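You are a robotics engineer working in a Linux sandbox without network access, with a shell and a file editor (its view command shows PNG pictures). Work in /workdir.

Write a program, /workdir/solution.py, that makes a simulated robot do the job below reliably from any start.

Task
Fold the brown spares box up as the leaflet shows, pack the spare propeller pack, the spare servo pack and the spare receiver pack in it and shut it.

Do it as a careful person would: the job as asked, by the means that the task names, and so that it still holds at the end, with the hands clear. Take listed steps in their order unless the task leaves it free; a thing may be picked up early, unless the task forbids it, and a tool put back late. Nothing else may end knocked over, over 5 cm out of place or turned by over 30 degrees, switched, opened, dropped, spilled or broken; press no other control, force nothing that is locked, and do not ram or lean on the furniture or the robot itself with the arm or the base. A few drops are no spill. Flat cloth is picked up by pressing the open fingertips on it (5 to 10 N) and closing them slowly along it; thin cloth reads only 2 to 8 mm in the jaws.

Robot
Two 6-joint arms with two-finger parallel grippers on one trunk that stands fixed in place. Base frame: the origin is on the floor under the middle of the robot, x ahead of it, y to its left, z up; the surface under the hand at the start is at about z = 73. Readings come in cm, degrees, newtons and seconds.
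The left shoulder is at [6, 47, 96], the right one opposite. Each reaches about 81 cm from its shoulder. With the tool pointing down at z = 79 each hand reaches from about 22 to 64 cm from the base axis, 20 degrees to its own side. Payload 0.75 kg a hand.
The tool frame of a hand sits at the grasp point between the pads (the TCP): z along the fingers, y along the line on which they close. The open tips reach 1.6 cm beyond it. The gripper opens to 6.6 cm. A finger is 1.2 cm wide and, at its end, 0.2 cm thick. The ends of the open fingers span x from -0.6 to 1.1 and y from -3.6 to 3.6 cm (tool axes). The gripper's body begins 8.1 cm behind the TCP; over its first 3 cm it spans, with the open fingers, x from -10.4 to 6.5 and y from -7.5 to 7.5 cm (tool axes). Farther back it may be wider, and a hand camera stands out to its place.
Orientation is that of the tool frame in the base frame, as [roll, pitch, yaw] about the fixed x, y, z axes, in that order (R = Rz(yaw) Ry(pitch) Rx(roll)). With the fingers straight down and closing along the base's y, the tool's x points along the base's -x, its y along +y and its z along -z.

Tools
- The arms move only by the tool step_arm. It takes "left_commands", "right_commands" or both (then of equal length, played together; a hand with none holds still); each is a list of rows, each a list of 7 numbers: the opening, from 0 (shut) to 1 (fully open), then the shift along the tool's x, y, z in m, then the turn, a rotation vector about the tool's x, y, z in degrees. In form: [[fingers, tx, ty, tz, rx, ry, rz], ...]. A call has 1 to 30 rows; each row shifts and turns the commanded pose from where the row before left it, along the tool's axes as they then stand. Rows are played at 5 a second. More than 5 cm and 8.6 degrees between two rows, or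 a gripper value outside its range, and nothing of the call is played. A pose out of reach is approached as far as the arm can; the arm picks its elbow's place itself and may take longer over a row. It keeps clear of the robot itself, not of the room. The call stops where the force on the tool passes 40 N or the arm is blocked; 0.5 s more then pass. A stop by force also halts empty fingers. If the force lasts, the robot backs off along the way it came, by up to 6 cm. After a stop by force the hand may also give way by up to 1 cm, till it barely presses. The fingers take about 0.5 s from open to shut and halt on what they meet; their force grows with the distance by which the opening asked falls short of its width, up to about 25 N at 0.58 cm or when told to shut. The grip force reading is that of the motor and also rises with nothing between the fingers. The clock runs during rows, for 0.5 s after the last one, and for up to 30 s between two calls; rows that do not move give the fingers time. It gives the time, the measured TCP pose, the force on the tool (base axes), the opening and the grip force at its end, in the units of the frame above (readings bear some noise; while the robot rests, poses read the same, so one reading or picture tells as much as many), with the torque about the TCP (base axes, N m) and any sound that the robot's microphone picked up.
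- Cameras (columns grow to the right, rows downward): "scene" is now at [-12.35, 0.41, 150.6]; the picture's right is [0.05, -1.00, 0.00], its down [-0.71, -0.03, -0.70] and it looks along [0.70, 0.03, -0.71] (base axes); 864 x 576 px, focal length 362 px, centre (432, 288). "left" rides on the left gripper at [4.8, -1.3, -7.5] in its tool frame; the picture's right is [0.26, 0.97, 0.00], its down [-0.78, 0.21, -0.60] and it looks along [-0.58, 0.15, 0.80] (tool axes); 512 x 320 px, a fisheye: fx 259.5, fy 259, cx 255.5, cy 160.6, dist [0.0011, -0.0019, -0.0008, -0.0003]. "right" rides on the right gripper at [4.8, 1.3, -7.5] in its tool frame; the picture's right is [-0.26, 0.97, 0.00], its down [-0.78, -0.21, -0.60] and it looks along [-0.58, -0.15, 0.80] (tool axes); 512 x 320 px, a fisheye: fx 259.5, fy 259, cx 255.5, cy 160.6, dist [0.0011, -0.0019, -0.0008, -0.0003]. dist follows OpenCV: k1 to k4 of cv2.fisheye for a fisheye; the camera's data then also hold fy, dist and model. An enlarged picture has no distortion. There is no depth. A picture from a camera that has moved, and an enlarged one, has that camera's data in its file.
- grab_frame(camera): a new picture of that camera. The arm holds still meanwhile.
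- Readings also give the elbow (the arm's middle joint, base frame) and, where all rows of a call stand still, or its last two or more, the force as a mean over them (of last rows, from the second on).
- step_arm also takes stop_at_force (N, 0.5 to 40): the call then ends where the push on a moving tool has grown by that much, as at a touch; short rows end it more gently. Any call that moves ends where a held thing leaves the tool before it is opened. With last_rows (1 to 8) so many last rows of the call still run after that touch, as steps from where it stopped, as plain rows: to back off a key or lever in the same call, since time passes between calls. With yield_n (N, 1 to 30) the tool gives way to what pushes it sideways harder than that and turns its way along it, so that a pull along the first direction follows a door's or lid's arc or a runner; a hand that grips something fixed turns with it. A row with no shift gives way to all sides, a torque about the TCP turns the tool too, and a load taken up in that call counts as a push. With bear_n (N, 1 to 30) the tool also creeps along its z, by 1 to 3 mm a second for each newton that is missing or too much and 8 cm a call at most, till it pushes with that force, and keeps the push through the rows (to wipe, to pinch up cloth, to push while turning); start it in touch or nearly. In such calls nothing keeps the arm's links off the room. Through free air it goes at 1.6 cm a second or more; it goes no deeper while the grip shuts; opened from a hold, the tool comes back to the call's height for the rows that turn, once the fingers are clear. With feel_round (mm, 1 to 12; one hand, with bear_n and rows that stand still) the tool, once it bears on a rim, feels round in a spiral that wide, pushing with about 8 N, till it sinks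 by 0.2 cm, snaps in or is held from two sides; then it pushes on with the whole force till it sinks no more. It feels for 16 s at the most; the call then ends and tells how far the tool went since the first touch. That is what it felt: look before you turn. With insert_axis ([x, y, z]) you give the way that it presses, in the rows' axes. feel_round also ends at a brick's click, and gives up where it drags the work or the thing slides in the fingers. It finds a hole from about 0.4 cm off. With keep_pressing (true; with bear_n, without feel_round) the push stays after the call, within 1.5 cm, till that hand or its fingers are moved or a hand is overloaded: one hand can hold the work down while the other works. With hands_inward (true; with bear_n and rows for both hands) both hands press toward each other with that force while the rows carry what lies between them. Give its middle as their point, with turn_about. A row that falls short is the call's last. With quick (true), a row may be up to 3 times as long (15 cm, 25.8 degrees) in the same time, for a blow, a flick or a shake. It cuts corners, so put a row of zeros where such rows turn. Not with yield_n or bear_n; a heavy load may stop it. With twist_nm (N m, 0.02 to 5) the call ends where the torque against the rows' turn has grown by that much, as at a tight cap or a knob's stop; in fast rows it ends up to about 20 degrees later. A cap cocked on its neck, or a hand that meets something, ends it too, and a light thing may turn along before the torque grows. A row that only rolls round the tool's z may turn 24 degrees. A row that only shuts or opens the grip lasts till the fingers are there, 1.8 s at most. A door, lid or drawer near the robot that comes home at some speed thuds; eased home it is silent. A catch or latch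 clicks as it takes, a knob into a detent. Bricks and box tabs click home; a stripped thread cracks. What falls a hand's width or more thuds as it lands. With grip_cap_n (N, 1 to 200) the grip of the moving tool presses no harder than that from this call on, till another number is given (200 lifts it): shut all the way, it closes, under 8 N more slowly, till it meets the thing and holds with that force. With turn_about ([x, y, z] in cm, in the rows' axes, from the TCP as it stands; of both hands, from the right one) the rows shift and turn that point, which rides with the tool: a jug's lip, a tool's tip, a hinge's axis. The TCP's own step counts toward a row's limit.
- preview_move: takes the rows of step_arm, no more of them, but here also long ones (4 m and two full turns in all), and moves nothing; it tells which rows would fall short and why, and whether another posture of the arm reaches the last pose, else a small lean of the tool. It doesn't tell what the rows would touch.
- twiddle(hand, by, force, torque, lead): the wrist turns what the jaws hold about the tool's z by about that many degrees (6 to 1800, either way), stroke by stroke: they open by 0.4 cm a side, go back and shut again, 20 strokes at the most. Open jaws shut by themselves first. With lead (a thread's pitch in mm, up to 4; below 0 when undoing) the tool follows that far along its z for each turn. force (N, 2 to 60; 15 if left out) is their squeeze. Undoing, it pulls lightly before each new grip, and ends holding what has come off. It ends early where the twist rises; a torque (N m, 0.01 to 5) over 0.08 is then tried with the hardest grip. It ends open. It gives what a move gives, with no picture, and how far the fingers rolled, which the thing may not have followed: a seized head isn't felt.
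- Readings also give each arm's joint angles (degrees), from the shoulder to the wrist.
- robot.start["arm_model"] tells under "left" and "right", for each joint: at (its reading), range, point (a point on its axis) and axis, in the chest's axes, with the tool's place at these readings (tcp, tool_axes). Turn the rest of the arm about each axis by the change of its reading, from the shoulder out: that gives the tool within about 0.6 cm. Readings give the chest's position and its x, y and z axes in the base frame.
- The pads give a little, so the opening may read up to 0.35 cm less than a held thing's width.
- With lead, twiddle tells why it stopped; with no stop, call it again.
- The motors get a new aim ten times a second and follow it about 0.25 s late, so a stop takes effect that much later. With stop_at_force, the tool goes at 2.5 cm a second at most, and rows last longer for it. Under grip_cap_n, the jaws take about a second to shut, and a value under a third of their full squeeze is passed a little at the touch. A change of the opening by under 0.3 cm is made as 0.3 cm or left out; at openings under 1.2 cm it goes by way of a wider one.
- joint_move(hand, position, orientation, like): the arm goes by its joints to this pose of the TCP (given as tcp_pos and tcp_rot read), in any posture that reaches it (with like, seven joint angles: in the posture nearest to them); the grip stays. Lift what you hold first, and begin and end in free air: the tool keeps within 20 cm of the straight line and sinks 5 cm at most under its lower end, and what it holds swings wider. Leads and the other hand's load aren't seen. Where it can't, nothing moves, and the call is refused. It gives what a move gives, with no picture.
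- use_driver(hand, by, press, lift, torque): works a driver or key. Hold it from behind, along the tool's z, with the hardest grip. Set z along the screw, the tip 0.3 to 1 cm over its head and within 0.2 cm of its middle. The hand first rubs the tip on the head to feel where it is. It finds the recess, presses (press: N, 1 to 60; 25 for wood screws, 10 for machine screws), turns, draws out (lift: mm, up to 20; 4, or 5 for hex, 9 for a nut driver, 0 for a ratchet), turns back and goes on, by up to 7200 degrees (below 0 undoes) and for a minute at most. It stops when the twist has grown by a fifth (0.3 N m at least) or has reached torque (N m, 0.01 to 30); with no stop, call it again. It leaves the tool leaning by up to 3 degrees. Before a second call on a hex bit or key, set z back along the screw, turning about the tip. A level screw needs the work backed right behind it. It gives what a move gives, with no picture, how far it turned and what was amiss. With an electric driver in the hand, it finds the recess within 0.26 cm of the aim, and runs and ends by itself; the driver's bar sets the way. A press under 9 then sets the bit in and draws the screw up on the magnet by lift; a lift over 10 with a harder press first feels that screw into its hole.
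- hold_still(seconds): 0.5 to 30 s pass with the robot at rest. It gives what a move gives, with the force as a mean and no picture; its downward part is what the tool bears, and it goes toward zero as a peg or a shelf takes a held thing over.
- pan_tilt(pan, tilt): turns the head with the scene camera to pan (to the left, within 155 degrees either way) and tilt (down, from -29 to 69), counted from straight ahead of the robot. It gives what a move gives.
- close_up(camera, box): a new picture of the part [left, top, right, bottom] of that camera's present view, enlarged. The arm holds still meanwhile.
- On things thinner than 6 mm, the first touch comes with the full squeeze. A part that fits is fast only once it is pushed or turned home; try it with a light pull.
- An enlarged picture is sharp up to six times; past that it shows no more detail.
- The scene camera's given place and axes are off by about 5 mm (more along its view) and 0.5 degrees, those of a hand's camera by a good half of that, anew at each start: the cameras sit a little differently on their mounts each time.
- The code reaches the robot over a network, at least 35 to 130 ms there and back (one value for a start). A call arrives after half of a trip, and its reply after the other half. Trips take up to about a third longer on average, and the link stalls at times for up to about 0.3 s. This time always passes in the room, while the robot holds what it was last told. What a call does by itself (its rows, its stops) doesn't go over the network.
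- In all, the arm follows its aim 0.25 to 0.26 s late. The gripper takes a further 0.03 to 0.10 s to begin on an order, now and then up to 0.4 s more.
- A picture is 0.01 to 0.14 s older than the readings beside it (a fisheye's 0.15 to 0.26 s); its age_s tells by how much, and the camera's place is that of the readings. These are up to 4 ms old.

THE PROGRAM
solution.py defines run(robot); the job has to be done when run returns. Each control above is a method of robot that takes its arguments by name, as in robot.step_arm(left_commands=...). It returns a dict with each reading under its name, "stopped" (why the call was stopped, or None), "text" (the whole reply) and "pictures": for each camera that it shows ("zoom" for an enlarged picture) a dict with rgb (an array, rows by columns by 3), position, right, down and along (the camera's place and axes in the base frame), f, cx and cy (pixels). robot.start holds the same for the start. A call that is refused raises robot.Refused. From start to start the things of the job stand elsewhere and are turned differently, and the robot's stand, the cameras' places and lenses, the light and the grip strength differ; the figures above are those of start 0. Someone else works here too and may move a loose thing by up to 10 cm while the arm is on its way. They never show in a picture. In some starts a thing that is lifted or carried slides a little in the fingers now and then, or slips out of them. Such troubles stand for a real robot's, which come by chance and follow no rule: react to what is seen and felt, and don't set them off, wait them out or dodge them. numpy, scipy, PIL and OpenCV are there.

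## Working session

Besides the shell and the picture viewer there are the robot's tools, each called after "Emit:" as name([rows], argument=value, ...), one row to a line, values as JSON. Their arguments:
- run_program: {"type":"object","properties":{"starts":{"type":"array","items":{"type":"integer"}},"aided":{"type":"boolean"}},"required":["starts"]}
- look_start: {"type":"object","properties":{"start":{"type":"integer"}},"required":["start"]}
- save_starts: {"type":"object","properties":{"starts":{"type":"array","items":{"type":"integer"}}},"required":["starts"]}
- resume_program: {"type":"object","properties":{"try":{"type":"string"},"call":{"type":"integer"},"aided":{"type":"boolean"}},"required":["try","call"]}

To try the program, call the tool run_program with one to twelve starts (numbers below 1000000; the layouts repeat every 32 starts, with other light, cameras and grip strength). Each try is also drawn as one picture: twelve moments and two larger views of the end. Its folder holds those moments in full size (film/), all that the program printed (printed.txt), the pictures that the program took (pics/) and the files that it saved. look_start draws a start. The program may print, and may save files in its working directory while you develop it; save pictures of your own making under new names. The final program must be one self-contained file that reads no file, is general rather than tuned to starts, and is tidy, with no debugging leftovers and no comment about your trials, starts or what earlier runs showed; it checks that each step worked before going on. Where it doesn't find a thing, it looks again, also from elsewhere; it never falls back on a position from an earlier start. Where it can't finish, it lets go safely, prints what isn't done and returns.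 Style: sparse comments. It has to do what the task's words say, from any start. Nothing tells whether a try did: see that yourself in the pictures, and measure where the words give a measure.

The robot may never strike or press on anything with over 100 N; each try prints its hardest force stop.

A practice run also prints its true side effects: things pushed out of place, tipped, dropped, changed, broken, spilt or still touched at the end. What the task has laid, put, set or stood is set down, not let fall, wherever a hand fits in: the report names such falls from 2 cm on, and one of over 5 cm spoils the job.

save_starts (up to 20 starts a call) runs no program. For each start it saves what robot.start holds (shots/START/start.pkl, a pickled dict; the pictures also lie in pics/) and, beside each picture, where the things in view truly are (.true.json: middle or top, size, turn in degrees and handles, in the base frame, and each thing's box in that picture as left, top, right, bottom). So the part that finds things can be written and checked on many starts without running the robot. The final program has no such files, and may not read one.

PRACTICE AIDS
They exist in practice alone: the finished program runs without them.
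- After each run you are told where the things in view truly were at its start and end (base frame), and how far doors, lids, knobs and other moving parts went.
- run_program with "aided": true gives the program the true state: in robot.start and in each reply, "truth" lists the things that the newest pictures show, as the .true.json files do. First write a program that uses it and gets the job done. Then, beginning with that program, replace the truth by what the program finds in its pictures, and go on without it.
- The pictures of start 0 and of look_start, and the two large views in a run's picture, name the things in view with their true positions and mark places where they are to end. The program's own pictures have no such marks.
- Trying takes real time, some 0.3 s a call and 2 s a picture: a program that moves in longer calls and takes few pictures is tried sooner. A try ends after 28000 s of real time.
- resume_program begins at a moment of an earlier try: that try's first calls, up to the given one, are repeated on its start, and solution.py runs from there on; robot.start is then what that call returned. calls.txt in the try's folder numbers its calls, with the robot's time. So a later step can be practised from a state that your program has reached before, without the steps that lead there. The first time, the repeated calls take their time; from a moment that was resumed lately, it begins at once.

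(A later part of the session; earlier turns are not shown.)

```bash
cd /workdir && cat src/g_back.py src/h_pack.py
```

```text
def hold_tray(job, x=0):
    """Takes the doubled front wall in hand A, at x along it."""
    rig, A = job.rig, job.rig.A
    if job.holding == x and .6 < A.gap < 1.3:
        return
    P, ex, ey = job.box.frame()

    def at(z, **more):
        return dict(tip=P(x, -8.8, z), R=tool(-UP - ex * x * .05, -ey), **more)
    release_tray(job)
    P, ex, ey = job.approach((A, at(11)))
    rig.move([dict(grip=.5), at(6), at(1.9, speed=6), dict(grip=0, rows=2), dict(force=-3 * UP, rows=3)])
    if not .6 < A.gap < 1.3:
        raise Stuck('the front wall is not in the jaws')
    job.holding = x


def release_tray(job):
    A = job.rig.A
    if job.holding is not None:
        job.holding = None
        job.rig.move([dict(force=NONE), dict(grip=.4), dict(rows=4), dict(tip=A.tip + 9 * UP)])
        job.look()


def carry(job, goal, x=0):
    rig, box, A = job.rig, job.box, job.rig.A
    for _ in range(4):
        if apart(box.pose, goal) < 1.2:
            return hold_tray(job, x)
        hold_tray(job)
        G = rz(np.radians(goal[2] - box.pose[2]))
        tip = np.array([*goal[:2], TABLE]) + G @ (A.tip - box.frame()[0](0, 0))
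        rig.move([dict(tip=A.tip + .7 * UP, force=NONE), dict(tip=tip + .7 * UP, R=G @ A.R, speed=5), dict(tip=tip), dict(force=-3 * UP), dict(rows=1)])
        box.pose = goal
        job.look()
    raise Stuck('the tray does not follow the hand')


def fold_back_ear(job, s):
    carry(job, BACK_PLACE, -5.5 if s > 0 else 3)
    twist_ear(job, job.rig.B, 'back ear', s)


def lid_axes(box, angle):
    S = spin(box.frame()[1], angle)
    return S @ box.frame()[2], S[:, 2]


def lid_slope(box):
    """The slope of the line from the back wall's foot to the end of the lid."""
    return box.angles['back'] + box.angles['lid'] * .79


def fold_back_wall(job):
    """Tips the tray to get a finger under the lid's end, and swings the lid up under tension."""
    rig, box = job.rig, job.box
    A, B = rig.hands
    carry(job, LID_PLACE)
    P, ex, ey = box.frame()

    def under(y, z, gap=OPEN, **more):
        return dict(tip=P(0, y, z), R=tool(-ey * tan(35) - UP, -ey), finger=-1, grip=gap / OPEN, **more)

    def lifted(b, gap):
        sn, cs = sincos(b)
        return under(9.15 + 23.1 * cs, 23.1 * sn, gap, speed=8)

    def held(b, back=0, gap=0, **more):
        d, n = lid_axes(box, min(b, 55 + b / 3))
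        return dict(tip=P(0, 9.15, .15) + lid_axes(box, b)[0] * (23.3 + back), R=tool(-d, n), grip=gap / OPEN, **more)
    P, ex, ey = job.approach((B, under(36.2, 9)))
    rig.move([], [under(36.2, 1, speed=6), dict(rows=1)])
    flat, S = dict(tip=A.tip, R=A.R), spin(ex, 16)
    rig.move([dict(force=NONE), dict(tip=P(0, -9.3) + S @ (A.tip - P(0, -9.3)), R=S @ A.R), dict(rows=1)])
    rig.move([], [under(32.4, 1, speed=5)])
    rig.move([dict(rows=2), dict(flat, rows=6), dict(force=-5 * UP)], [lifted(b, OPEN) for b in (10, 20)])
    rig.move([], [lifted(b, gap) for b, gap in ((30, 5), (40, 3), (50, 1.5))] + [held(55), dict(rows=3)])
    note(job, 'lid', B.gap, B.felt, peek=B)
    if B.gap < .08:
        raise Stuck('the lid is not in the jaws')
    rig.move([], [held(b, force=2 * lid_axes(box, b)[0]) for b in (65, 75, 85, 93, 102)] + [dict(rows=1)])
    note(job, 'up', B.gap, B.felt, peek=B)
    rig.move([], [dict(rows=15)] + [held(b, force=NONE) for b in (90, 78, 65, 52, 44)] + [held(42, 0, 4), dict(rows=2), held(42, 7, 4)])
    box.angles.update(back=32, lid=2)
    job.look(scans=[('back', 0, 60)])


def fold_wing(job, s, top=156):
    """Lifts the lid by the wing, and turns the wing back onto it."""
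    rig, box, B = job.rig, job.box, job.rig.B
    carry(job, WING_PLACE if s > 0 else LID_PLACE)
    P, ex, ey = box.frame()
    rest = lid_slope(box)

    def pose(b, a, back=0, **more):
        d = lid_axes(box, b + (b - rest) / 4)[0]
        hinge = P(8.25 * s, 9.15, .15) + 4.7 * lid_axes(box, b)[0] + np.interp(b, [48, 63], [12, 13.8]) * d
        tilt = np.interp(a, [50, 150], [8, 42]) if b > 55 else -4
        S, (d2, n2) = spin(-s * d, a), lid_axes(box, 70)
        return dict(tip=hinge + S @ (s * ex * 2.8) + back * d2, R=S @ tool(-d2 - s * ex * tan(tilt), -s * n2), **more)
    P, ex, ey = job.approach((B, pose(rest, 0, 10)))
    rig.move([dict(force=-7 * UP)], [dict(grip=1)] + [pose(b, 0, speed=6) for b in (rest, 48, 56)] + [pose(63, 0, speed=6, grip=.4), dict(grip=0, rows=2), dict(rows=2)])
    note(job, 'wing', B.gap, B.felt, peek=B)
    if B.gap < .08:
        raise Stuck('the wing is not in the jaws')
    rig.move([], [pose(63, a) for a in np.linspace(0, top, 13)[1:]] + [dict(rows=1)])
    note(job, 'turned', B.gap, B.felt, peek=B)
    rig.call('hold_still', seconds=3)
    rig.move([], [pose(63, a) for a in np.linspace(top, top - 55, 5)[1:]] + [dict(grip=.4), dict(rows=2), pose(63, top - 55, 8)])
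    box.angles['wing', s] = 88
    job.look(B, scans=[('back', 20, 60), (('wing', s), 0, 120)])


def fold_flap(job, top=102):
    rig, box, B = job.rig, job.box, job.rig.B
    carry(job, LID_PLACE)
    P, ex, ey = box.frame()
    slope, start = lid_slope(box), max(0, box.angles['flap'])

    def pose(a, back=0, gap=0, **more):
        d, n = lid_axes(box, slope + a)
        return dict(tip=P(0, 9.15, .15) + lid_axes(box, slope)[0] * 22 + d * (1.1 + back), R=tool(-d, n), grip=gap / OPEN, **more)
    P, ex, ey = job.approach((B, pose(start, 8)))
    rig.move([dict(force=-7 * UP)], [pose(start, 8, OPEN), pose(start, 0, OPEN, speed=6), pose(start, rows=4), dict(rows=2)])
    if B.gap < .08:
        raise Stuck('the flap is not in the jaws')
    rig.move([], [pose(a, force=2 * lid_axes(box, slope)[0]) for a in np.linspace(start, top, 8)[1:]] + [dict(rows=1)])
    note(job, 'flap', B.gap, B.felt, peek=B)
    rig.move([], [dict(rows=5)] + [pose(a, force=NONE) for a in (85, 70, 55)] + [pose(50, 0, 4), dict(rows=2), pose(50, 8, 4)])
    box.angles['flap'] = 52
    job.look(B, scans=[('back', 20, 60), ('flap', 0, 90)])


SEATS = {'servo': (3.3, -3, 90), 'receiver': (-3.3, -3, 90), 'propeller': (0, 4.6, 0)}


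def distance_to(mask):
    return cv2.distanceTransform((mask == 0).astype(np.uint8), cv2.DIST_L2, 5) * CELL


def footprint(things, margin):
    mask = np.zeros(GRID.shape[:2], np.uint8)
    for X in things:
        fill(mask, cv2.convexHull(X[:, :2].astype(np.float32))[:, 0], GRID[0, 0])
    return distance_to(mask) <= margin


def cells(X):
    k = np.clip(np.round((X[..., :2] - GRID[0, 0]) / CELL).astype(int), 0, np.array(GRID.shape[:2]) - 1)
    return k[..., 0], k[..., 1]


def hand_for(job, pack):
    return min(job.rig.hands, key=lambda h: np.linalg.norm(pack.pose[:2] - h.chain.s[:2]))


def find_pack(job, pack):
    """Looks with the head, then with the arms out of the way, then with each hand over its half of the table."""
    rig = job.rig
    if pack.find(job.overview()):
        return
    job.rest()
    if pack.find(job.overview()):
        return
    for h in rig.hands:
        for x, y in ((33, 36), (36, 24), (42, 14)):
            rig.jump(h, **within_reach(h, np.array([x, y * h.side, TABLE + 26]), tool(-UP, [0, 1, 0])))
            if pack.find(job.view_from(h)) or pack.find(job.overview()):
                return
        job.rest(h)
    raise Stuck(f'the {pack.name} pack is not to be seen')


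def room(job, h, tip, R):
    """How far the open hand stays from the card, the leaflet and the robot, and within the table."""
    X = tip + BODY @ R.T
    rim = points(job.box.shape(), RIM_PANEL, RIM[:, 0])
    foot = GRID[job.table.leaflet]
    leaflet = np.linalg.norm((X[:, :2] - (X[:, 2:] - TABLE) * [.2, 0])[:, None] - foot[::7], axis=2).min(initial=9)
    return min(np.linalg.norm(X[:, None] - rim[::3], axis=2).min(), leaflet, X[:, 0].min() - 14.3, 3 - np.linalg.norm(job.inboard(tip, R) - tip) / 2)


def grasps(h, tip, yaw):
    """The two upright tool turns that close across a pack lying at this yaw, if the wrist allows them."""
    turns = [tool(-UP, s * rz(np.radians(yaw))[:, 1]) for s in (1, -1)]
    return sorted((R for R in turns if abs(h.joints(tip, R)[5]) < 2.95), key=lambda R: abs(h.joints(tip, R)[5]))


def way_up(job, h, spot, R, height=9):
    """Waypoints from just over a pack up to that height, stepping in from the table's edge first."""
    return [dict(within_reach(h, tip, R), speed=7) for tip in (spot + 2.9 * UP, job.inboard(spot + 2.9 * UP, R), job.inboard(spot + height * UP, R))]


def pull_closer(job, h, pack):
    rig, (c, _) = job.rig, pack.axes()
    way = (h.chain.s - c) * [1, 1, 0]
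    goal = c + unit(way * [1, .5, 0]) * (np.linalg.norm(way) - 51)
    R = within_reach(h, c + 2 * UP, tool(-UP, np.cross(way, UP)))['R']
    job.travel(h, c + 12 * UP, R)
    if not pack.find(job.view_from(h)) or np.linalg.norm(pack.axes()[0] - c) > 2:
        return
    c, top = pack.axes()[0], pack.size[2] * UP
    rig.go(h, [dict(grip=0), dict(tip=c + top + 1.5 * UP, R=R), dict(tip=c + top, speed=3), dict(force=-4 * UP), dict(rows=1),
               dict(tip=goal + top, speed=4), dict(force=NONE), dict(tip=goal + 14 * UP)])


def pick(job, pack):
    """Takes the pack in the nearer hand, and returns that hand."""
    rig = job.rig
    find_pack(job, pack)
    for _ in range(6):
        h, (c, _) = hand_for(job, pack), pack.axes()
        if np.linalg.norm((c - h.chain.s)[:2]) > 56.5:
            pull_closer(job, h, pack)
            find_pack(job, pack)
            continue
        R = max(grasps(h, c + UP, pack.pose[2]), key=lambda R: room(job, h, c + UP, R))
        job.travel(h, c + 11 * UP + R[:, 0] * pack.size[0] / 3, R)
        rig.go(h, [dict(grip=1, rows=2), dict(rows=1)])
        before = pack.pose
        if not pack.find(job.view_from(h)):
            find_pack(job, pack)
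        c, axes = pack.axes()
        if np.linalg.norm(before[:2] - c[:2]) > 2.5 or abs(axes[:, 1] @ R[:, 1]) < .9 or np.linalg.norm((h.tip - c)[:2]) > 11:
            continue
        R = tool(-UP, axes[:, 1] * np.sign(axes[:, 1] @ R[:, 1]))
        floor = CARD * in_tray(job, pack)
        rig.go(h, way_up(job, h, c + floor * UP, R)[::-1] + [dict(tip=c + (floor + .6) * UP, speed=5), dict(grip=0, rows=3), dict(rows=2)])
        note(job, 'grip', pack.name, h.gap, h.felt)
        if holds(h, pack):
            return h
        rig.go(h, [dict(grip=1), dict(rows=3)] + way_up(job, h, c, R))
        find_pack(job, pack)
    raise Stuck(f'the {pack.name} pack does not come into the jaws')


def holds(h, pack):
    return abs(h.gap - pack.size[1] + .1) < .5


def set_down(job, h, pack, spot, yaw, height):
    """Carries the pack at that height to the spot, and opens once it bears on something."""
    rig, R0 = job.rig, h.R
    R = min(grasps(h, spot + UP, yaw), key=lambda R: abs(h.joints(spot + UP, R)[5] - h.q[5]) / 20 - room(job, h, spot + 2 * UP, R))
    turn = h.joints(spot + UP, R)[5] - h.q[5] - (h.joints(spot + UP, R)[0] - h.q[0])
    path, down = way_up(job, h, h.tip - .6 * UP, R0, height), way_up(job, h, spot, R, height)[::-1]
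    start, end = path[-1]['tip'], down[0]['tip']
    for share in np.linspace(0, 1, 13)[1:]:
        S = R0 @ rz(turn * share)
        path.append(within_reach(h, job.inboard(start + (end - start) * share, S), S))
    rig.go(h, path)
    if holds(h, pack):
        rig.go(h, down + [dict(tip=spot + .6 * UP, R=R, force=-2 * UP, speed=3), dict(rows=1)])
        note(job, 'set', h.gap, h.felt, h.at - h.tip)
        rig.go(h, [dict(grip=min(1, (pack.size[1] + 1.2) / OPEN), rows=2), dict(rows=3), dict(force=NONE)] + way_up(job, h, spot, R, max(11, height)))


def work_area(job, margin):
    """What the blank and the fingers will sweep."""
    near, start = side_place(job, 1), job.box.pose
    path = [a + (b - a) * share for a, b in ((start, near), (near, FAR_SIDE)) for share in np.linspace(0, 1, 9)] + [BACK_PLACE]
    area = footprint([X for pose in path for X in corners(shape_of(pose, {}))], margin)
    for pose, x, y in ((near, (13, 16), (-7, -2)), (FAR_SIDE, (-16, -13), (-7, -2)), (FAR_SIDE, (-2, 2), (-23, -19)), (BACK_PLACE, (-2, 2), (34, 38.5))):
        area |= footprint([block(x, y, [0]) @ rz(np.radians(pose[2])).T + [*pose[:2], 0]], margin)
    return area


def in_the_way(job, pack, margin=1.4):
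    return (work_area(job, margin) & footprint([pack.corners()], 0)).any()


def parking_place(job, pack):
    """The nearest free place within reach, with wide margins if the table allows them."""
    h = hand_for(job, pack)
    spots = GRID[::2, ::2].reshape(-1, 2)
    spots = spots[(np.linalg.norm(spots - h.chain.s[:2], axis=1) < 55.5) & (spots[:, 0] > max(27, job.table.near + 2))]
    others = [other.corners() for other in job.packs if other is not pack]
    for margin in (1.8, 1, .4):
        taken = work_area(job, margin) | footprint(others, 1.5 + margin) | (distance_to(job.table.leaflet) < 4 + 2 * margin)
        clear, options = distance_to(taken | (distance_to(job.table.top) > 1.8 - margin)), []
        for yaw in (pack.pose[2], 0, 45, 90, 135):
            rim = (block(np.linspace(-.5, .5, 9), (-.5, 0, .5), [0]) * pack.size) @ rz(np.radians(yaw)).T
            gap = clear[cells(spots[:, None] + rim[:, :2])].min(1)
            cost = np.linalg.norm(spots - pack.pose[:2], axis=1) - 12 * np.minimum(gap, 2) + 100 * (gap == 0)
            options.append((cost.min(), *spots[cost.argmin()], yaw))
        cost, *pose = min(options)
        if cost < 60:
            return np.array(pose)
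    raise Stuck(f'there is no room for the {pack.name} pack')


def park(job, pack):
    x, y, yaw = parking_place(job, pack)
    h = pick(job, pack)
    set_down(job, h, pack, np.array([x, y, TABLE]), yaw, 4)
    job.rest(h)
    find_pack(job, pack)


def in_tray(job, pack):
    P, ex, ey = job.box.frame()
    return bool((np.abs((pack.corners() - P(0, .2)) @ np.c_[ex, ey]) < 8.7).all())


def stow(job, pack):
    carry(job, LID_PLACE) if apart(job.box.pose, LID_PLACE) > 3 else None
    release_tray(job)
    job.rest()
    h = pick(job, pack)
    job.look()
    x, y, yaw = SEATS[pack.name]
    P, _, ey = job.box.frame()
    over_lid = (h.tip - P(0, 0)) @ ey > 9
    set_down(job, h, pack, P(x, y, CARD), job.box.pose[2] + yaw, np.vstack(corners(job.box.shape()))[:, 2].max() - TABLE + 3 if over_lid else 7.2)
    job.rest(h)
    job.look()
    find_pack(job, pack)


def shut_lid(job):
    """B tips the lid over while A backs the tray; then B backs it while A steers the flap in behind the front wall."""
    rig, box = job.rig, job.box
    A, B = rig.hands
    P, ex, ey = box.frame()

    def back(y, z, lean, fy=0, fz=0, speed=6):
        return dict(tip=P(0, y, z), R=tool(-ey * tan(lean) - UP, -ey), grip=0, force=fy * ey + fz * UP, speed=speed)

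    def on_lid(phi, lean):
        sn, cs = sincos(phi)
        return back(9.05 - 5 * cs + .3 * sn, 4.85 + 5 * sn + .3 * cs, lean, -5 * sn, -6 * cs, 4)

    def front(y, z, fy=0, fz=0, speed=3, pitch=47, gap=2.9):
        return dict(tip=P(0, y, z), R=tool(ey * tan(pitch) - UP, -ey), grip=gap / OPEN, finger=1, force=fy * ey + fz * UP, speed=speed)

    def opening():
        return np.degrees(np.arcsin((corners(box.shape())[NAMES.index('flap')][0, 2] - TABLE - 4.85) / 17.3))
    P, ex, ey = job.approach((A, front(-15, 11)), (B, back(38, 22, 78)))
    rig.move([front(-11.6, 3.3, speed=8, gap=0), front(-10, 3.3, gap=0)], [back(38, 22, 78), back(37, 9.2, 78, speed=10), back(25, 9.2, 78, speed=8)])
    rig.move([dict(rows=6), front(-9.7, 3.3, 2, gap=0)], [back(17.7, 11.2, 78), back(12.7, 11.2, 76), back(9.3, 10.2, 72, -3), dict(rows=1)])
    rig.move([], [on_lid(phi, lean) for phi, lean in ((80, 65), (65, 52), (50, 40), (35, 25), (27, 18))] + [dict(rows=1)])
    rig.move([front(-12, 4, gap=0), front(-16, 8.5, speed=8), front(-15, 13.5, speed=8)])
    aim = 27
    box.angles.update(back=88, lid=66)
    for _ in range(4):
        job.look(A, scans=[('lid', 45, 84)])
        note(job, 'opening', opening(), B.felt)
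        if abs(opening() - 20) < 2:
            break
        aim += .8 * (20 - opening())
        rig.move([], [on_lid(aim, 18), dict(rows=1)])
    P, ex, ey = box.frame()
    rig.move([front(-9.5, 12.5, speed=6), front(-9.5, 9.25, 0, -1), front(-9.3, 8.55, 1, -2), dict(rows=1)])
    note(job, 'A on', A.felt, peek=A)
    rig.move([], [dict(force=NONE), dict(tip=B.tip + 1.5 * UP), back(10.8, 7, 30), back(10.7, 4, 40), back(9.2, 3.8, 40, -2, speed=3), dict(rows=1)])
    for row in ((-8.7, 7.95, 2, -2), (-8.1, 7.15, 4, -2), (-8, 6.05, 4, -2), (-8.2, 5.15, 3, -3)):
        rig.move([front(*row), dict(rows=1)], [back(9.2, 3.8, 40, min(-2, -row[2])), dict(rows=1)])
        note(job, 'tuck', A.felt, peek=A)
    rig.move([front(-8.7, 5.5), front(-10.6, 7.5), front(-10.6, 9.5, gap=0, pitch=20), front(-5.9, 8.5, gap=0, pitch=20)], [back(9.5, 3.8, 40, -1)])
    rig.move([front(-5.9, 5.1, 0, -3, 3, 20, 0), dict(rows=2), front(-5.9, 5.1, 0, -6, 3, 20, 0), dict(rows=3)])
    note(job, 'down', A.felt, A.at[2] - TABLE, peek=A)
    rig.move([dict(force=NONE), dict(tip=A.tip + 10 * UP - 5 * ey)], [dict(force=NONE), back(12, 4, 40), back(16, 12, 40)])
    box.angles.update(back=88, lid=92, flap=85)
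    job.rest()
    job.look(scans=[('lid', 60, 96)])
```

```bash
cd /workdir && cat src/d_see.py
```

```text
def block(*spans):
    return np.stack(np.meshgrid(*spans), -1).reshape(-1, 3).astype(float)


def arm_parts(h, fingers_only=False):
    """Convex parts of an arm as it stands."""
    levels = [block((x0, x1), (0, y), [z]) for z, x0, x1, y in ((1.6, -.3, .8, .25), (-1.5, -1.4, 1.8, 1.3), (-4.6, -2.6, 3.1, 2.7), (-7.3, -2.6, 3.1, 2.7))]
    parts = [(np.vstack(levels[k:k + 2]) + [0, h.gap / 2, 0]) * [1, s, 1] for k in range(3) for s in (1, -1)]
    if not fingers_only:
        parts += [block((-4.3, 2.3), (-7.5, 7.5), (-7.3, -11)), block((-11, 1.5), (-2.5, 2.5), (-9.5, -14)),
                  block((2, 6.5), (-2.6, 2.6), (-6.4, -10)), block((-3, 3), (-3, 3), (-11, -23))]
    parts = [h.at + (part - TIP) @ h.facing.T for part in parts]
    if not fingers_only:
        forearm = rz(h.now[0]) @ ry(h.now[1] + h.now[2] - np.pi / 2)
        parts.append(h.at - h.facing[:, 2] * (HAND + TIP[2]) + block((-FORE - 3, 0), (-4, 4), (-4, 4)) @ forearm.T)
    return parts


class View:
    def __init__(self, rig, picture, hand=None):
        self.rgb = rgb = picture['rgb'].astype(np.float32)
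        self.size, grey = np.array(rgb.shape[1::-1]), rgb.mean(2)
        self.yellow = cv2.GaussianBlur(rgb[..., :2].min(2) - rgb[..., 2], (0, 0), .8)
        self.card = self.yellow + cv2.GaussianBlur(grey, (0, 0), .8) / 4
        self.light = cv2.GaussianBlur(np.log(grey + 12), (0, 0), .8)
        self.f = np.array([picture['f'], picture.get('fy', picture['f'])])
        self.c, self.dist = np.array([picture['cx'], picture['cy']]), picture.get('dist')
        axes = Rot.from_matrix(np.c_[picture['right'], picture['down'], picture['along']]).as_matrix()
        self.read = rig.flip @ picture['position'], rig.flip @ axes
        self.hand, self.q = hand, hand and hand.now
        self.place(hand.fix if hand else rig.head)
        self.hidden = np.zeros(grey.shape, np.uint8)
        for h in rig.hands:
            for part in arm_parts(h, h is hand):
                if h is hand or ((part - self.p) @ self.R[:, 2]).max() > 0:
                    hull = cv2.convexHull(np.clip(self.project(part), -3000, 3000).astype(np.int32))
                    cv2.polylines(cv2.fillConvexPoly(self.hidden, hull, 1), [hull], True, 1, 12)

    def place(self, fix):
        p, R = self.hand.corrected(self.q, *self.read, fix) if self.hand else self.read
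        self.p, self.R = p + R @ fix[:3], R @ Rot.from_rotvec(fix[3:6], degrees=True).as_matrix()

    def project(self, X):
        v = (X - self.p) @ self.R
        if self.dist is None:
            return v[..., :2] / np.maximum(v[..., 2:], 1e-3) * self.f + self.c
        r = np.linalg.norm(v[..., :2], axis=-1, keepdims=True) + 1e-9
        t = np.arctan2(r, v[..., 2:])
        t = t * (1 + sum(k * np.minimum(t, 1.5) ** (2 * i + 2) for i, k in enumerate(self.dist)))
        return v[..., :2] / r * t * self.f + self.c

    def ground(self, uv, z):
        """Where the ray through a pixel comes down to height z."""
        m = (uv - self.c) / self.f
        r = np.linalg.norm(m) + 1e-9
        ray = self.R @ ([*m, 1] if self.dist is None else [*m / r * np.sin(r), np.cos(r)])
        return self.p + ray * (z - self.p[2]) / ray[2] if ray[2] < -.1 else None

    def sample(self, image, uv):
        flat = uv.reshape(len(uv), -1, 2).astype(np.float32)
        values = cv2.remap(image, flat[..., 0], flat[..., 1], cv2.INTER_LINEAR, borderMode=cv2.BORDER_REPLICATE)
        return values.reshape(uv.shape[:-1] + image.shape[2:])

    def shows(self, uv):
        k = np.clip(uv, 0, self.size - 1).astype(int)
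        return ((uv > 3) & (uv < self.size - 4)).all(-1) & (self.hidden[k[..., 1], k[..., 0]] == 0)


class Edges:
    """Finds the card's rim in a view, within reach (cm) of where the shape puts it.

    Against the table it shows as a step in colour, against other card as the dashed line of the cut flutes."""

    def __init__(self, shape, view, reach, panels=None):
        i = np.arange(len(RIM)) if panels is None else np.flatnonzero(np.isin(RIM_PANEL, panels))
        X = points(shape, RIM_PANEL[i], RIM[i, 0])
        i, X = (part[view.shows(view.project(X))] for part in (i, X))
        T, N, F = np.einsum('nij,nkj->kni', shape[0][RIM_PANEL[i]], RIM[i, 1:])
        ray = (X - view.p) / np.linalg.norm(X - view.p, axis=1)[:, None]
        cut = -(N * ray).sum(1)
        face = np.sign(cut * (F * ray).sum(1))[:, None]
        out = np.cross(T, ray)
        out *= np.sign((out * (N + face * F)).sum(1))[:, None] / np.linalg.norm(out, axis=1)[:, None]
        depth = cast(shape, view.p, np.vstack([X + face * F * CARD / 2 + out * d for d in (.03, .2, .45)])).reshape(3, -1)
        dashed = np.isfinite(depth[1])
        local = RIM[i, 0] + face * ~dashed[:, None] * UP * CARD / 2
        X = points(shape, RIM_PANEL[i], local)
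        uv = view.project(X)
        t = (view.project(X + .1 * T) - uv) * 10
        n = t[:, ::-1] * [1, -1] / np.linalg.norm(t, axis=1)[:, None]
        scale = ((view.project(X + .1 * out) - uv) * n).sum(1) * 10
        n, scale = n * np.sign(scale)[:, None], np.abs(scale)
        keep = (depth[:2] > .25).all(0) & np.where(dashed, cut * CARD * scale > 2, np.isinf(depth[2]))
        i, local, uv, t, n, scale, dashed = (part[keep] for part in (i, local, uv, t, n, scale, dashed))
        step = n * np.maximum(reach * scale / 8, .5)[:, None]
        offset, found = self.search(view, uv, step, t, dashed) if len(i) else (np.zeros(0), np.zeros(0, bool))
        goal = uv + step * offset[:, None]
        self.view, self.expected, self.seen = view, RIM_PANEL[i], found & view.shows(goal)
        self.panel, self.local, self.goal, self.normal = (part[self.seen] for part in (RIM_PANEL[i], local, goal, n / scale[:, None]))
        self.uv, self.dashed, self.index = uv, dashed, i

    @staticmethod
    def search(view, uv, step, t, dashed):
        k = np.arange(-11, 12)
        patch = uv[:, None, None] + step[:, None, None] * k[:, None, None] + t[:, None, None] * np.linspace(-.4, .4, 9)[:, None]
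        card, rough = view.sample(view.card, patch).max(2), view.sample(view.light, patch).std(2)
        drop = (card[:, :-4] + card[:, 1:-3] - card[:, 3:-1] - card[:, 4:]) / 2
        ridge = (rough[:, 1:-3] + rough[:, 2:-2] + rough[:, 3:-1]) / 3 - rough.min(1)[:, None]
        strength, k = np.where(dashed[:, None], ridge / .12, drop / 11), k[2:-2]
        best = (strength * (1 - .4 * (k / 9) ** 2))[:, 1:-1].argmax(1) + 1
        a, b, c = (strength[np.arange(len(uv)), best + j] for j in (-1, 0, 1))
        return k[best] + np.clip((a - c) / (2 * np.minimum(a - 2 * b + c, -1e-3)), -1, 1), (b > 1) & (b > .95 * np.maximum(a, c))

    def errors(self, shape):
        return ((self.view.project(points(shape, self.panel, self.local)) - self.goal) * self.normal).sum(1)


def solve(residual, x, spread, rounds=4):
    """Gauss-Newton with a robust loss, and a prior of that spread around zero."""
    for _ in range(rounds):
        r = residual(x)
        J = np.array([residual(x + d) - r for d in np.diag(spread * 1e-3)]).T * 1e3
        w = 1 / (1 + r * r)
        x = x - np.linalg.solve(J.T @ (J * w[:, None]) + np.eye(len(x)), J.T @ (w * r) + x / spread) * spread
    return x


CELL = .5
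GRID = np.stack([*np.meshgrid(np.arange(10, 85, CELL), np.arange(-65, 65, CELL), indexing='ij')], -1)


def from_above(view, image):
    uv = view.project(np.dstack([GRID, np.full(GRID.shape[:2], TABLE)]))
    return view.sample(image, uv), view.shows(uv)


def fill(canvas, xy, origin):
    return cv2.fillPoly(canvas, [np.round((xy[:, :2] - origin)[:, ::-1] / CELL * 8).astype(np.int32)], 1, shift=3)


class Box:
    def __init__(self):
        self.pose, self.angles = np.array([42., 0, 180]), dict.fromkeys(NAMES[1:], 0.)

    def frame(self):
        R, c = rz(np.radians(self.pose[2])), np.array([*self.pose[:2], TABLE])
        return (lambda x, y, z=0: c + R @ [x, y, z]), R[:, 0], R[:, 1]

    def shape(self):
        return shape_of(self.pose, self.angles)

    def sweep(self, view):
        """Tries the silhouette all over the table."""
        yellow, shown = from_above(view, view.yellow)
        votes = np.where(shown, np.where(yellow > 22, 1, -1), 0).astype(np.float32)
        best, centre = -np.inf, self.pose[:2]
        for yaw in range(0, 360, 3):
            stamp = np.zeros((181, 181), np.float32)
            for X in corners(shape_of([*centre, yaw], self.angles)):
                fill(stamp, view.p + (X - view.p) * (view.p[2] - TABLE) / (view.p[2] - X[:, 2:]), centre - 90 * CELL)
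            _, score, _, (col, row) = cv2.minMaxLoc(cv2.filter2D(votes, -1, stamp, borderType=cv2.BORDER_CONSTANT))
            if score > best:
                best, self.pose = score, np.array([*GRID[row, col], yaw])

    def scan(self, views, name, low, high):
        """Tries a crease at all angles from low to high."""
        moved = [k for k, n in enumerate(NAMES) if name in (n, PANELS[n][0])]
        angles = np.arange(low, high + .1, 1.5 if name in ('back', 'lid') else 3)

        def score(angle):
            shape = shape_of(self.pose, {**self.angles, name: angle})
            found = [Edges(shape, view, .3, moved) for view in views]
            return sum(np.exp(-(e.errors(shape) / .25) ** 2).sum() - .3 * len(e.seen) for e in found) - abs(angle - self.angles[name]) / 30
        self.angles[name] = max(angles, key=score)

    def fit(self, views, reaches=(.6, .4, .25), creases=True):
        """Fits the pose and the bent creases, and tells what share of the rim lies where it should."""
        free = [name for name, angle in self.angles.items() if angle and creases]
        pose, angles = self.pose, np.array([self.angles[name] for name in free])
        x, spread = np.zeros(3 + len(free)), np.array([1, 1, 3] + [3.] * len(free))

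        def shape(x):
            return shape_of(pose + x[:3], {**self.angles, **dict(zip(free, angles + x[3:]))})

        def residual(x):
            trial = shape(x)
            return np.concatenate([e.errors(trial) for e in found]) / (reach / 3)
        for reach in reaches:
            found = [Edges(shape(x), view, reach) for view in views]
            x = solve(residual, x, spread, 3)
        self.pose = pose + x[:3]
        self.angles.update(zip(free, angles + x[3:]))
        self.found = found
        return (np.abs(residual(x)) < 2).sum() / max(40, sum(len(e.seen) for e in found))


def register(shape, view):
    """The rim in a hand's picture whose camera may be several degrees off, or None."""
    x = view.hand.fix[:6]

    def residual(x):
        view.place(np.r_[x, view.hand.fix[6:]])
        return edges.errors(shape) / (reach / 4)
    for reach in (3, 2.5, 1.5, .8, .4, .25, .25):
        view.place(np.r_[x, view.hand.fix[6:]])
        edges = Edges(shape, view, reach)
        x = solve(residual, x, np.array([1.5, 1.5, 1.5, 4, 4, 4]), 3)
    good = (np.abs(residual(x)) < 2).sum()
    return edges if good > max(50, .65 * len(edges.seen)) else None


def adjust(rig, box, found):
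    """Fits the joint offsets, the cameras' mounts and the blank's pose to the rim as all the pictures show it."""
    pose, (A, B) = box.pose, rig.hands

    def residual(x):
        shape, fixes = shape_of(pose + x[:3], {}), {None: x[3:9], A: x[9:24], B: x[24:]}
        for e in found:
            e.view.place(fixes[e.view.hand])
        return np.concatenate([e.errors(shape) for e in found]) / width
    x = np.r_[0, 0, 0, rig.head, A.fix, B.fix]
    spread = np.r_[1, 1, 2, .6, .6, 1.5, [.6] * 3, ([.25] * 6 + [1.5] * 3 + [4] * 3 + [.25] * 3) * 2]
    for width in (.6, .2):
        x = solve(residual, x, spread)
    box.pose, rig.head, A.fix, B.fix = pose + x[:3], x[3:9], x[9:24], x[24:]
    return np.median(np.abs(residual(x))) * width


class Pack:
    def __init__(self, name, size, channel):
        self.name, self.size, self.channel, self.pose = name, np.array(size), channel, None

    def axes(self, pose=None):
        x, y, yaw = self.pose if pose is None else pose
        return np.array([x, y, TABLE]), rz(np.radians(yaw))

    def corners(self, pose=None):
        c, R = self.axes(pose)
        return c + (block((-.5, .5), (-.5, .5), (0, 1)) * self.size) @ R.T

    def find(self, view, floor=0):
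        """Fits the pack to each patch of its colour, and takes the best if it matches."""
        rgb = cv2.GaussianBlur(view.rgb, (0, 0), .6)
        r, g, b = rgb.transpose(2, 0, 1)
        excess = (.7 * r - np.maximum(g, b), .85 * g - np.maximum(r, b), .75 * b - np.maximum(r, .75 * g))[self.channel]
        mask = (excess > 12) & (view.hidden == 0)
        _, labels, stats, middles = cv2.connectedComponentsWithStats(cv2.dilate(mask.astype(np.uint8), np.ones((5, 5))))
        turns = np.arange(24) * np.pi / 12
        ways, best = np.array([np.cos(turns), np.sin(turns)]), (.25, None)
        for k in np.argsort(-stats[1:, 4])[:8] + 1:
            centre = view.ground(middles[k], TABLE + floor + 1.5)
            if centre is None or not (15 < centre[0] < 80 and abs(centre[1]) < 62):
                continue
            scale = view.f[0] / np.linalg.norm(centre - view.p)
            pixels = np.argwhere(mask & (labels == k))[:, ::-1]
            if not .3 < len(pixels) / scale ** 2 / self.size[:2].prod() < 2:
                continue
            support = (pixels @ ways).max(0)

            def misfit(x, yaw):
                gaps = ((view.project(self.corners(x + [*centre[:2], yaw]) + floor * UP) @ ways).max(0) - support) / scale
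                return gaps - np.clip(gaps.mean(), -.25, .15)
            for yaw in sorted(range(0, 180, 15), key=lambda yaw: np.abs(misfit(NONE, yaw)).sum())[:3]:
                x = solve(lambda x: misfit(x, yaw) / .3, NONE, np.array([3, 3, 30.]), 6)
                best = min(best, (np.abs(misfit(x, yaw)).mean(), x + [*centre[:2], yaw]), key=lambda fit: fit[0])
        self.misfit = best[0]
        if best[1] is not None:
            self.pose = best[1]
        return best[1] is not None


class Table:
    """Where the top ends and where the leaflet stands."""

    def __init__(self, view, spots):
        rgb, shown = from_above(view, view.rgb)
        card = from_above(view, view.yellow)[0] > 22
        light, plain = np.log(rgb + 12), shown & (cv2.dilate(card.astype(np.uint8), np.ones((7, 7))) == 0)
        x, y = GRID[:, 0, 0], GRID[0, :, 1]

        def first_step(light, plain, places, known):
            steps = np.ma.array(light[3:] - light[:-3], mask=~(plain[3:] & plain[:-3])[..., None].repeat(3, 2))
            edge = np.linalg.norm(np.ma.median(steps, 1).filled(0), axis=1)
            beyond = (places[1:-2] > known) & (places[1:-2] < known + 25) & (edge > .04)
            return places[1:-2][beyond & (edge > .4 * edge[beyond].max())].min() if beyond.any() else known + 2
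        rows = (x > 30) & (x < 60)
        self.left, self.right = (s * first_step(light[rows].swapaxes(0, 1), plain[rows].T, s * y, (s * spots[:, 1]).max() + 1) for s in (1, -1))
        across = (y < self.left) & (y > self.right)
        self.near = -first_step(light[:, across], plain[:, across], -x, 1 - spots[:, 0].min())
        self.top = (x > self.near)[:, None] & across
        grey = rgb.mean(2)
        white = (grey > .6 * np.median(grey[card]) + .4 * np.median(grey[rows][:, across])) & ~card & shown & self.top & (x > 52)[:, None]
        _, labels, stats, _ = cv2.connectedComponentsWithStats(cv2.morphologyEx(white.astype(np.uint8), cv2.MORPH_OPEN, np.ones((3, 3))))
        self.leaflet = np.isin(labels, 1 + np.flatnonzero(stats[1:, 4] > 120))
```

```bash
cd /workdir && cat dev/r2.py dev/dbg2.py dev/go.sh dev/mk2.sh dev/sub.py dev/dry2.py dev/lib2.py; ls runs | tail -20
```

```text
STEPS = [(fold_side, 1), (fold_side, -1), (fold_front_ear, 1), (fold_front_ear, -1), (lift_front,), (raise_front,), (roll_front,), (fold_back_ear, 1), (fold_back_ear, -1),
         (fold_back_wall,), (fold_wing, 1), (fold_wing, -1), (fold_flap,), (stow, 0), (stow, 1), (stow, 2), (shut_lid,)]


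def prepare(robot):
    job = Job(robot)
    job.survey()
    ok = job.calibrate()
    if not ok: print('CAL FAILED')
    for pack in job.packs:
        find_pack(job, pack)
    job.map_table()
    for pack in job.packs:
        if in_the_way(job, pack):
            park(job, pack)
    keep(job, 'parked')
    return job


def steps_from(job, first, last=99):
    for k, (step, *args) in list(enumerate(STEPS))[first:last + 1]:
        if args and step is not stow:
            args = [args[0] * int(job.rig.flip[1, 1])]
        try:
            step(job, *([job.packs[args[0]]] if step is stow else args))
        except Stuck as e:
            print('STUCK', step.__name__, e)
            job.zoom(np.vstack(corners(job.box.shape())))
            return
        keep(job, f'{k} {step.__name__}')


import pickle
SHORT = {'right side': ('side', 1), 'left side': ('side', -1), 'right front ear': ('front ear', 1), 'left front ear': ('front ear', -1), 'front wall': 'front', 'wall top': 'top',
         'inner wall': 'inner', 'right back ear': ('back ear', 1), 'left back ear': ('back ear', -1), 'back wall': 'back', 'lid': 'lid', 'right lid wing': ('wing', 1),
         'left lid wing': ('wing', -1), 'lid flap': 'flap'}
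ABBR = dict(zip(SHORT.values(), 'rs ls rfe lfe fw top iw rbe lbe bw lid rw lw flap'.split()))
TRUE, SEEN, SAID, DRY, CALLS, VIEWS = {}, {}, {}, False, [0], []
np.set_printoptions(suppress=True, precision=1, linewidth=200)
_call, _look, _view = Rig.call, Job.look, View.__init__


def fmt(v):
    if isinstance(v, (tuple, list, np.ndarray)):
        return '[' + ' '.join(f'{x:.1f}'.replace('.0', '').replace('-0 ', '0 ') if abs(x) < 5 or not isinstance(v, np.ndarray) else f'{x:.0f}' for x in v) + ']'
    return f'{v:.2f}' if isinstance(v, float) else str(v)


def call(self, control, **k):
    CALLS[0] += 1
    reply = _call(self, control, **k)
    TRUE.update({x['name']: x for x in reply.get('truth', [])})
    odd = [l for l in reply['text'].splitlines() if l.startswith(('heard', 'stopped')) or 'out of reach' in l]
    if odd or reply['stopped']:
        print(f'  >>{CALLS[0]}', (reply['stopped'] or '')[:110], *[l[:110] for l in odd if not l.startswith('stopped')])
    return reply


def true_angles(job):
    m = int(job.rig.flip[1, 1])
    return {(v if isinstance(v, str) else (v[0], v[1] * m)): TRUE['brown spares box ' + k]['now'] for k, v in SHORT.items() if 'brown spares box ' + k in TRUE}


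def true_pose(job):
    b = TRUE['brown spares box']
    p = np.array([*b['centre'][:2], b['yaw']])
    return p if job.rig.flip[1, 1] > 0 else p * [1, -1, -1] + [0, 0, 180]


def note(job, label, *values, peek=None):
    s = ''
    if peek and TRUE and PEEK:
        job.rig.call('grab_frame', camera=peek.name)
        now = true_angles(job)
        s = ' '.join(f'{ABBR[k]}={a:.0f}' for k, a in now.items() if abs(a - SEEN.get(k, 0)) > 2.5)
        SEEN.update(now)
    print(f' {CALLS[0]} {label}', *map(fmt, values), s)


def view(self, rig, picture, hand=None):
    _view(self, rig, picture, hand)
    self.saved = dict(picture=picture, hand=hand and hand.side, reply={k: v for k, v in rig.last.items() if k not in ('pictures', 'truth')}, call=CALLS[0])


def look(self, *hands, scans=()):
    box = self.box
    before = dict(pose=box.pose.copy(), angles=dict(box.angles))
    try:
        _look(self, *hands, scans=scans)
    finally:
        if not DRY:
            q = sum((np.abs(e.errors(box.shape())) < .17).sum() for e in box.found) / max(40, sum(len(e.seen) for e in box.found))
            true = true_angles(self) if TRUE else box.angles
            d = (box.pose - true_pose(self) + 180) % 360 - 180 if TRUE else NONE
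            s = ' '.join(f'{ABBR[k]}={a:.0f}' + (f'({box.angles[k] - a:+.0f})' if abs(box.angles[k] - a) > 1.5 else '') for k, a in true.items()
                         if abs(a - SAID.get(k, (0, 0))[0]) > 2.5 or abs(box.angles[k] - a - SAID.get(k, (0, 0))[1]) > 3 or k in [x[0] for x in scans])
            SAID.update({k: (a, box.angles[k] - a) for k, a in true.items() if ' ' + ABBR[k] + '=' in ' ' + s})
            SEEN.update(true)
            if s or np.abs(d - SAID.get('d', 9)).max() > .45 or apart(box.pose, SAID.get('pose', NONE)) > 1 or q < .7:
                print(f' {CALLS[0]} look {box.pose[0]:.1f},{box.pose[1]:.1f},{box.pose[2]:.0f} e{fmt(d)} q{q:.2f}', s)
                SAID.update(d=d, pose=box.pose)
            with open('looks.pkl', 'ab') as f:
                pickle.dump(dict(call=CALLS[0], before=before, scans=scans, views=[e.view.saved for e in box.found], true=true, pose=box.pose, angles=dict(box.angles),
                                 true_pose=box.pose - d, fix=(self.rig.head, self.rig.A.fix, self.rig.B.fix), flip=self.rig.flip), f)


def keep(job, name):
    """State for a resumed run."""
    state = dict(fix=(job.rig.head, job.rig.A.fix, job.rig.B.fix), flip=job.rig.flip, pose=job.box.pose, angles=job.box.angles, table=job.table and vars(job.table),
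                 packs=[p.pose for p in job.packs], scene={k: v for k, v in job.scene.items() if k != 'rgb'}, hands=[{k: getattr(h, k) for k in ('q', 'cmd', 'tip', 'R', 'lead', 'force', 'grip')} for h in job.rig.hands],
                 calls=CALLS[0], extra={k: v for k, v in vars(job).items() if k not in ('rig', 'box', 'table', 'packs', 'scene')})
    pickle.dump(state, open(f'state_{CALLS[0]}.pkl', 'wb'))
    print(f'== {name} @{CALLS[0]}')


def resume(robot, blob):
    import base64, zlib
    state = pickle.loads(zlib.decompress(base64.b85decode(blob)))
    job = Job(robot)
    job.rig = rig = Rig(robot, robot.start, state['flip'][1, 1] < 0)
    rig.head, rig.A.fix, rig.B.fix = state['fix']
    rig.sync()
    for h, saved in zip(rig.hands, state['hands']):
        vars(h).update(saved)
    job.box.pose, job.box.angles, job.scene, CALLS[0] = state['pose'], state['angles'], state['scene'], state['calls']
    job.scene['rgb'] = np.zeros((576, 864, 3), np.uint8)
    job.table = Table.__new__(Table)
    vars(job.table).update(state['table'])
    vars(job).update(state['extra'])
    for p, pose in zip(job.packs, state['packs']):
        p.pose = pose
    return job


PEEK = True
Rig.call, Job.look, View.__init__ = call, look, view
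#!/bin/bash
# go.sh 'python statement using robot' [state.pkl]
cd /workdir; (cat dev/r2.py; echo; echo "def run(robot):"; echo "    $1") > /tmp/rr.py; dev/mk2.sh /tmp/rr.py $2
#!/bin/bash
# mk2.sh RUNFILE [state.pkl]: dev build with debugging hooks
cd /workdir; cat src/[a-y]_*.py dev/dbg2.py > solution.py
if [ -n "$2" ]; then python3 - "$2" >> solution.py <<'P'
import sys, pickle, zlib, base64
s = pickle.load(open(sys.argv[1], 'rb')); s['scene'] = {k: v for k, v in s['scene'].items() if k != 'rgb'}
print('\nBLOB =', repr(base64.b85encode(zlib.compress(pickle.dumps(s))).decode()))
P
fi
cat $1 >> solution.py; python3 -m py_compile solution.py
def sub(f, a, b, n=1):
    f = '/workdir/' + f
    s = open(f).read(); assert a in s, (f, a); open(f, 'w').write(s.replace(a, b, n))
def between(f, a, b, new):
    f = '/workdir/' + f
    s = open(f).read(); i = s.index(a); j = s.index(b, i + 1) if b else len(s); open(f, 'w').write(s[:i] + new + s[j:])
"""python3 dev/dry2.py 'cx,cy,yaw' 'statement' [-v]: dry run; prints the tightest clearances and joint ranges per step"""
exec(open('/workdir/dev/lib2.py').read().replace('[a-d]', '[a-y]'))
from scipy.spatial import cKDTree
_b = {}; exec(open('/workdir/dev/kin.py').read() + open('/workdir/dev/motion.py').read() + open('/workdir/dev/body.py').read(), _b)
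verbose = '-v' in sys.argv
start = pickle.load(open('/workdir/shots/1/start.pkl', 'rb'))
class Fake:
    Refused = ZeroDivisionError
    def __getattr__(self, n):
        return lambda **k: dict(start, stopped=None, text='')
fake = Fake(); fake.start = start
job = Job(fake); rig, box = job.rig, job.box; A, B = rig.hands
box.pose = np.array(list(map(float, sys.argv[1].split(','))))
job.table = Table.__new__(Table); job.table.near, job.table.left, job.table.right = 22.5, 52, -36.5; job.table.leaflet = (GRID[..., 0] > 61) & (abs(GRID[..., 1] - 5) < 20)
def echo(self, reply):
    for h in self.hands:
        h.at, h.gap, h.facing, h.now, h.felt = h.tip, max(.9, h.grip * 6.6), h.R, h.q, NONE
Rig.read = echo; Job.look = lambda *a, **k: None; Job.view_from = lambda *a: None
register = lambda *a: None; adjust = lambda *a: 0; box.found = []
note = lambda *a, **k: None
trace, worst = {}, {}
_cmd = Hand.command
def cmd(self, q, force):
    trace.setdefault(self, []).append(q)
    return _cmd(self, q, force)
Hand.command = cmd
def cloud(h, q):
    p, R = h.chain.fk(q); body, fingers = _b['hand_points'](h.grip * 6.6, h.side)
    Bm = rz(q[0]) @ ry(q[1] + q[2] - np.pi / 2)
    return np.vstack([p + body @ R.T, p - R[:, 2] * HAND + _b['_block'](-30, 0, -2.8, 2.8, -2.8, 2.8, 1.5) @ Bm.T]), p + fingers @ R.T
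def report(kind):
    T = {h: trace.get(h, [h.q]) for h in rig.hands}; n = max(map(len, T.values()))
    card = cKDTree(points(box.shape(), RIM_PANEL, RIM[:, 0])); m = dict(hands=99, plat=99, low=99, card=99, leaf=99, part=99, q4=99, lim=99)
    for k in sorted(set(list(range(0, n, 3)) + [n - 1])):
        S = [cloud(h, T[h][min(k, len(T[h]) - 1)]) for h in T]
        m['hands'] = min(m['hands'], cKDTree(np.vstack(S[0])).query(np.vstack(S[1])[::3], distance_upper_bound=12)[0].min())
        for (P, F), h in zip(S, T):
            if h in trace:
                m['plat'] = min(m['plat'], np.hypot(np.maximum(P[:, 0] - 14.3, 0), np.maximum(P[:, 2] - 91.2, 0)).min()); m['low'] = min(m['low'], P[:, 2].min() - 73)
                m['card'] = min(m['card'], card.query((np.vstack([P, F]) if kind == 'j' else P)[::2], distance_upper_bound=12)[0].min())
                D = np.c_[job.table.near + 24.5 - P[:, 0], P[:, 1] - job.table.right + 1, 89.5 - P[:, 2], P[:, 2] - 115]; d = np.linalg.norm(np.maximum(D, 0), axis=1) + np.minimum(D.max(1), 0)
                if d.min() < m['part']: m['part'] = d.min(); where = (k, n, P[d.argmin()].round(), h.tip.round())
                X = np.vstack([P, F]); m['leaf'] = min(m['leaf'], 61 - (X[:, 0] - (X[:, 2] - 73) * .2)[(X[:, 2] < 105) & (abs(X[:, 1]) < 35)].max(initial=0))
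    for h in trace:
        Q = np.array(trace[h]); m['lim'] = min(m['lim'], np.degrees(min((Q - LIMITS[:, 0]).min(), (LIMITS[:, 1] - Q).min())))
        if kind == 'm': m['q4'] = min(m['q4'], np.degrees(abs(Q[:, 4]).min()))
    if verbose: print(' ', kind, ''.join('AB'[h is B] for h in trace), ' '.join(f'{k} {v:.1f}' for k, v in m.items() if v < (15 if k in ('q4', 'lim') else 5)))
    if verbose and m['part'] < 4: print('      ', where)
    for k, v in m.items(): worst[kind + ':' + k] = min(worst.get(kind + ':' + k, 99), v)
    trace.clear()
_move, _jump = Rig.move, Rig.jump
def move(self, *a, **k):
    trace.clear(); _move(self, *a, **k); report('m')
def jump(self, h, *a, **k):
    q = h.q; _jump(self, h, *a, **k); trace.clear(); trace[h] = list(np.linspace(q, h.q, 31)); report('j')
Rig.move, Rig.jump = move, jump
for st in sys.argv[2].split(';'):
    try:
        exec(st.strip())
    except Stuck as e:
        print('STUCK', e)
    if worst: print(st.strip(), '|', ' '.join(f'{k} {v:.1f}' for k, v in worst.items() if v < (15 if k[2:] in ('q4', 'lim') else 4)))
    worst.clear()
import pickle, json, glob, sys, time
for f in sorted(glob.glob('/workdir/src/[a-d]_*.py')):
    exec(compile(open(f).read(), f, 'exec'))
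from PIL import Image
np.set_printoptions(suppress=True, linewidth=170, precision=2)
def sheet(ims, cols, name='/tmp/m.png', scale=1):
    h, w = max(i.shape[0] for i in ims), max(i.shape[1] for i in ims)
    ims = [np.pad(i, ((0, h - i.shape[0]), (0, w - i.shape[1]), (0, 0))) for i in ims]
    ims = ims + [np.zeros_like(ims[0])] * (-len(ims) % cols)
    im = np.vstack([np.hstack(ims[k:k + cols]) for k in range(0, len(ims), cols)])
    Image.fromarray(cv2.resize(im, None, fx=scale, fy=scale, interpolation=cv2.INTER_AREA)).save(name)
def draw(e):
    im = e.view.rgb.astype(np.uint8).copy()
    im[e.view.hidden > 0, 2] = 110
    for p, ok, d in zip(e.uv, e.seen, e.dashed):
        cv2.circle(im, tuple(np.round(p).astype(int).tolist()), 1, ((0, 255, 255) if d else (0, 255, 0)) if ok else (255, 0, 0), -1)
    return im
def truth_of(k):
    T = {}
    for c in ('left', 'right', 'scene'):
        T.update({x['name']: x for x in list(json.load(open(f'/workdir/shots/{k}/pics/000_{c}.true.json')).values())[1]})
    return T
def true_pose(T):
    b = T['brown spares box']
    return np.array([*b['centre'][:2], b['yaw'] % 360])
def looks(run):
    out = []
    with open(glob.glob(f'/workdir/runs/{run}*/looks.pkl')[0], 'rb') as f:
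        while True:
            try: out.append(pickle.load(f))
            except EOFError: return out
def views_of(L):
    vs = []
    for v in L['views']:
        rig = Rig(None, v['reply'], L['flip'][1, 1] < 0)
        rig.head, rig.A.fix, rig.B.fix = L['fix']; rig.sync()
        vs.append(View(rig, v['picture'], v['hand'] and rig.hands[v['hand'] < 0]))
    return vs
063_start15
063_start17
064_start15
065_start15
066_start15
067_start1
067_start17
067_start28
067_start6
068_start6
069_start1
069_start17
069_start28
069_start6
070_start6
071_start1
071_start17
071_start28
071_start6
072_start1
```

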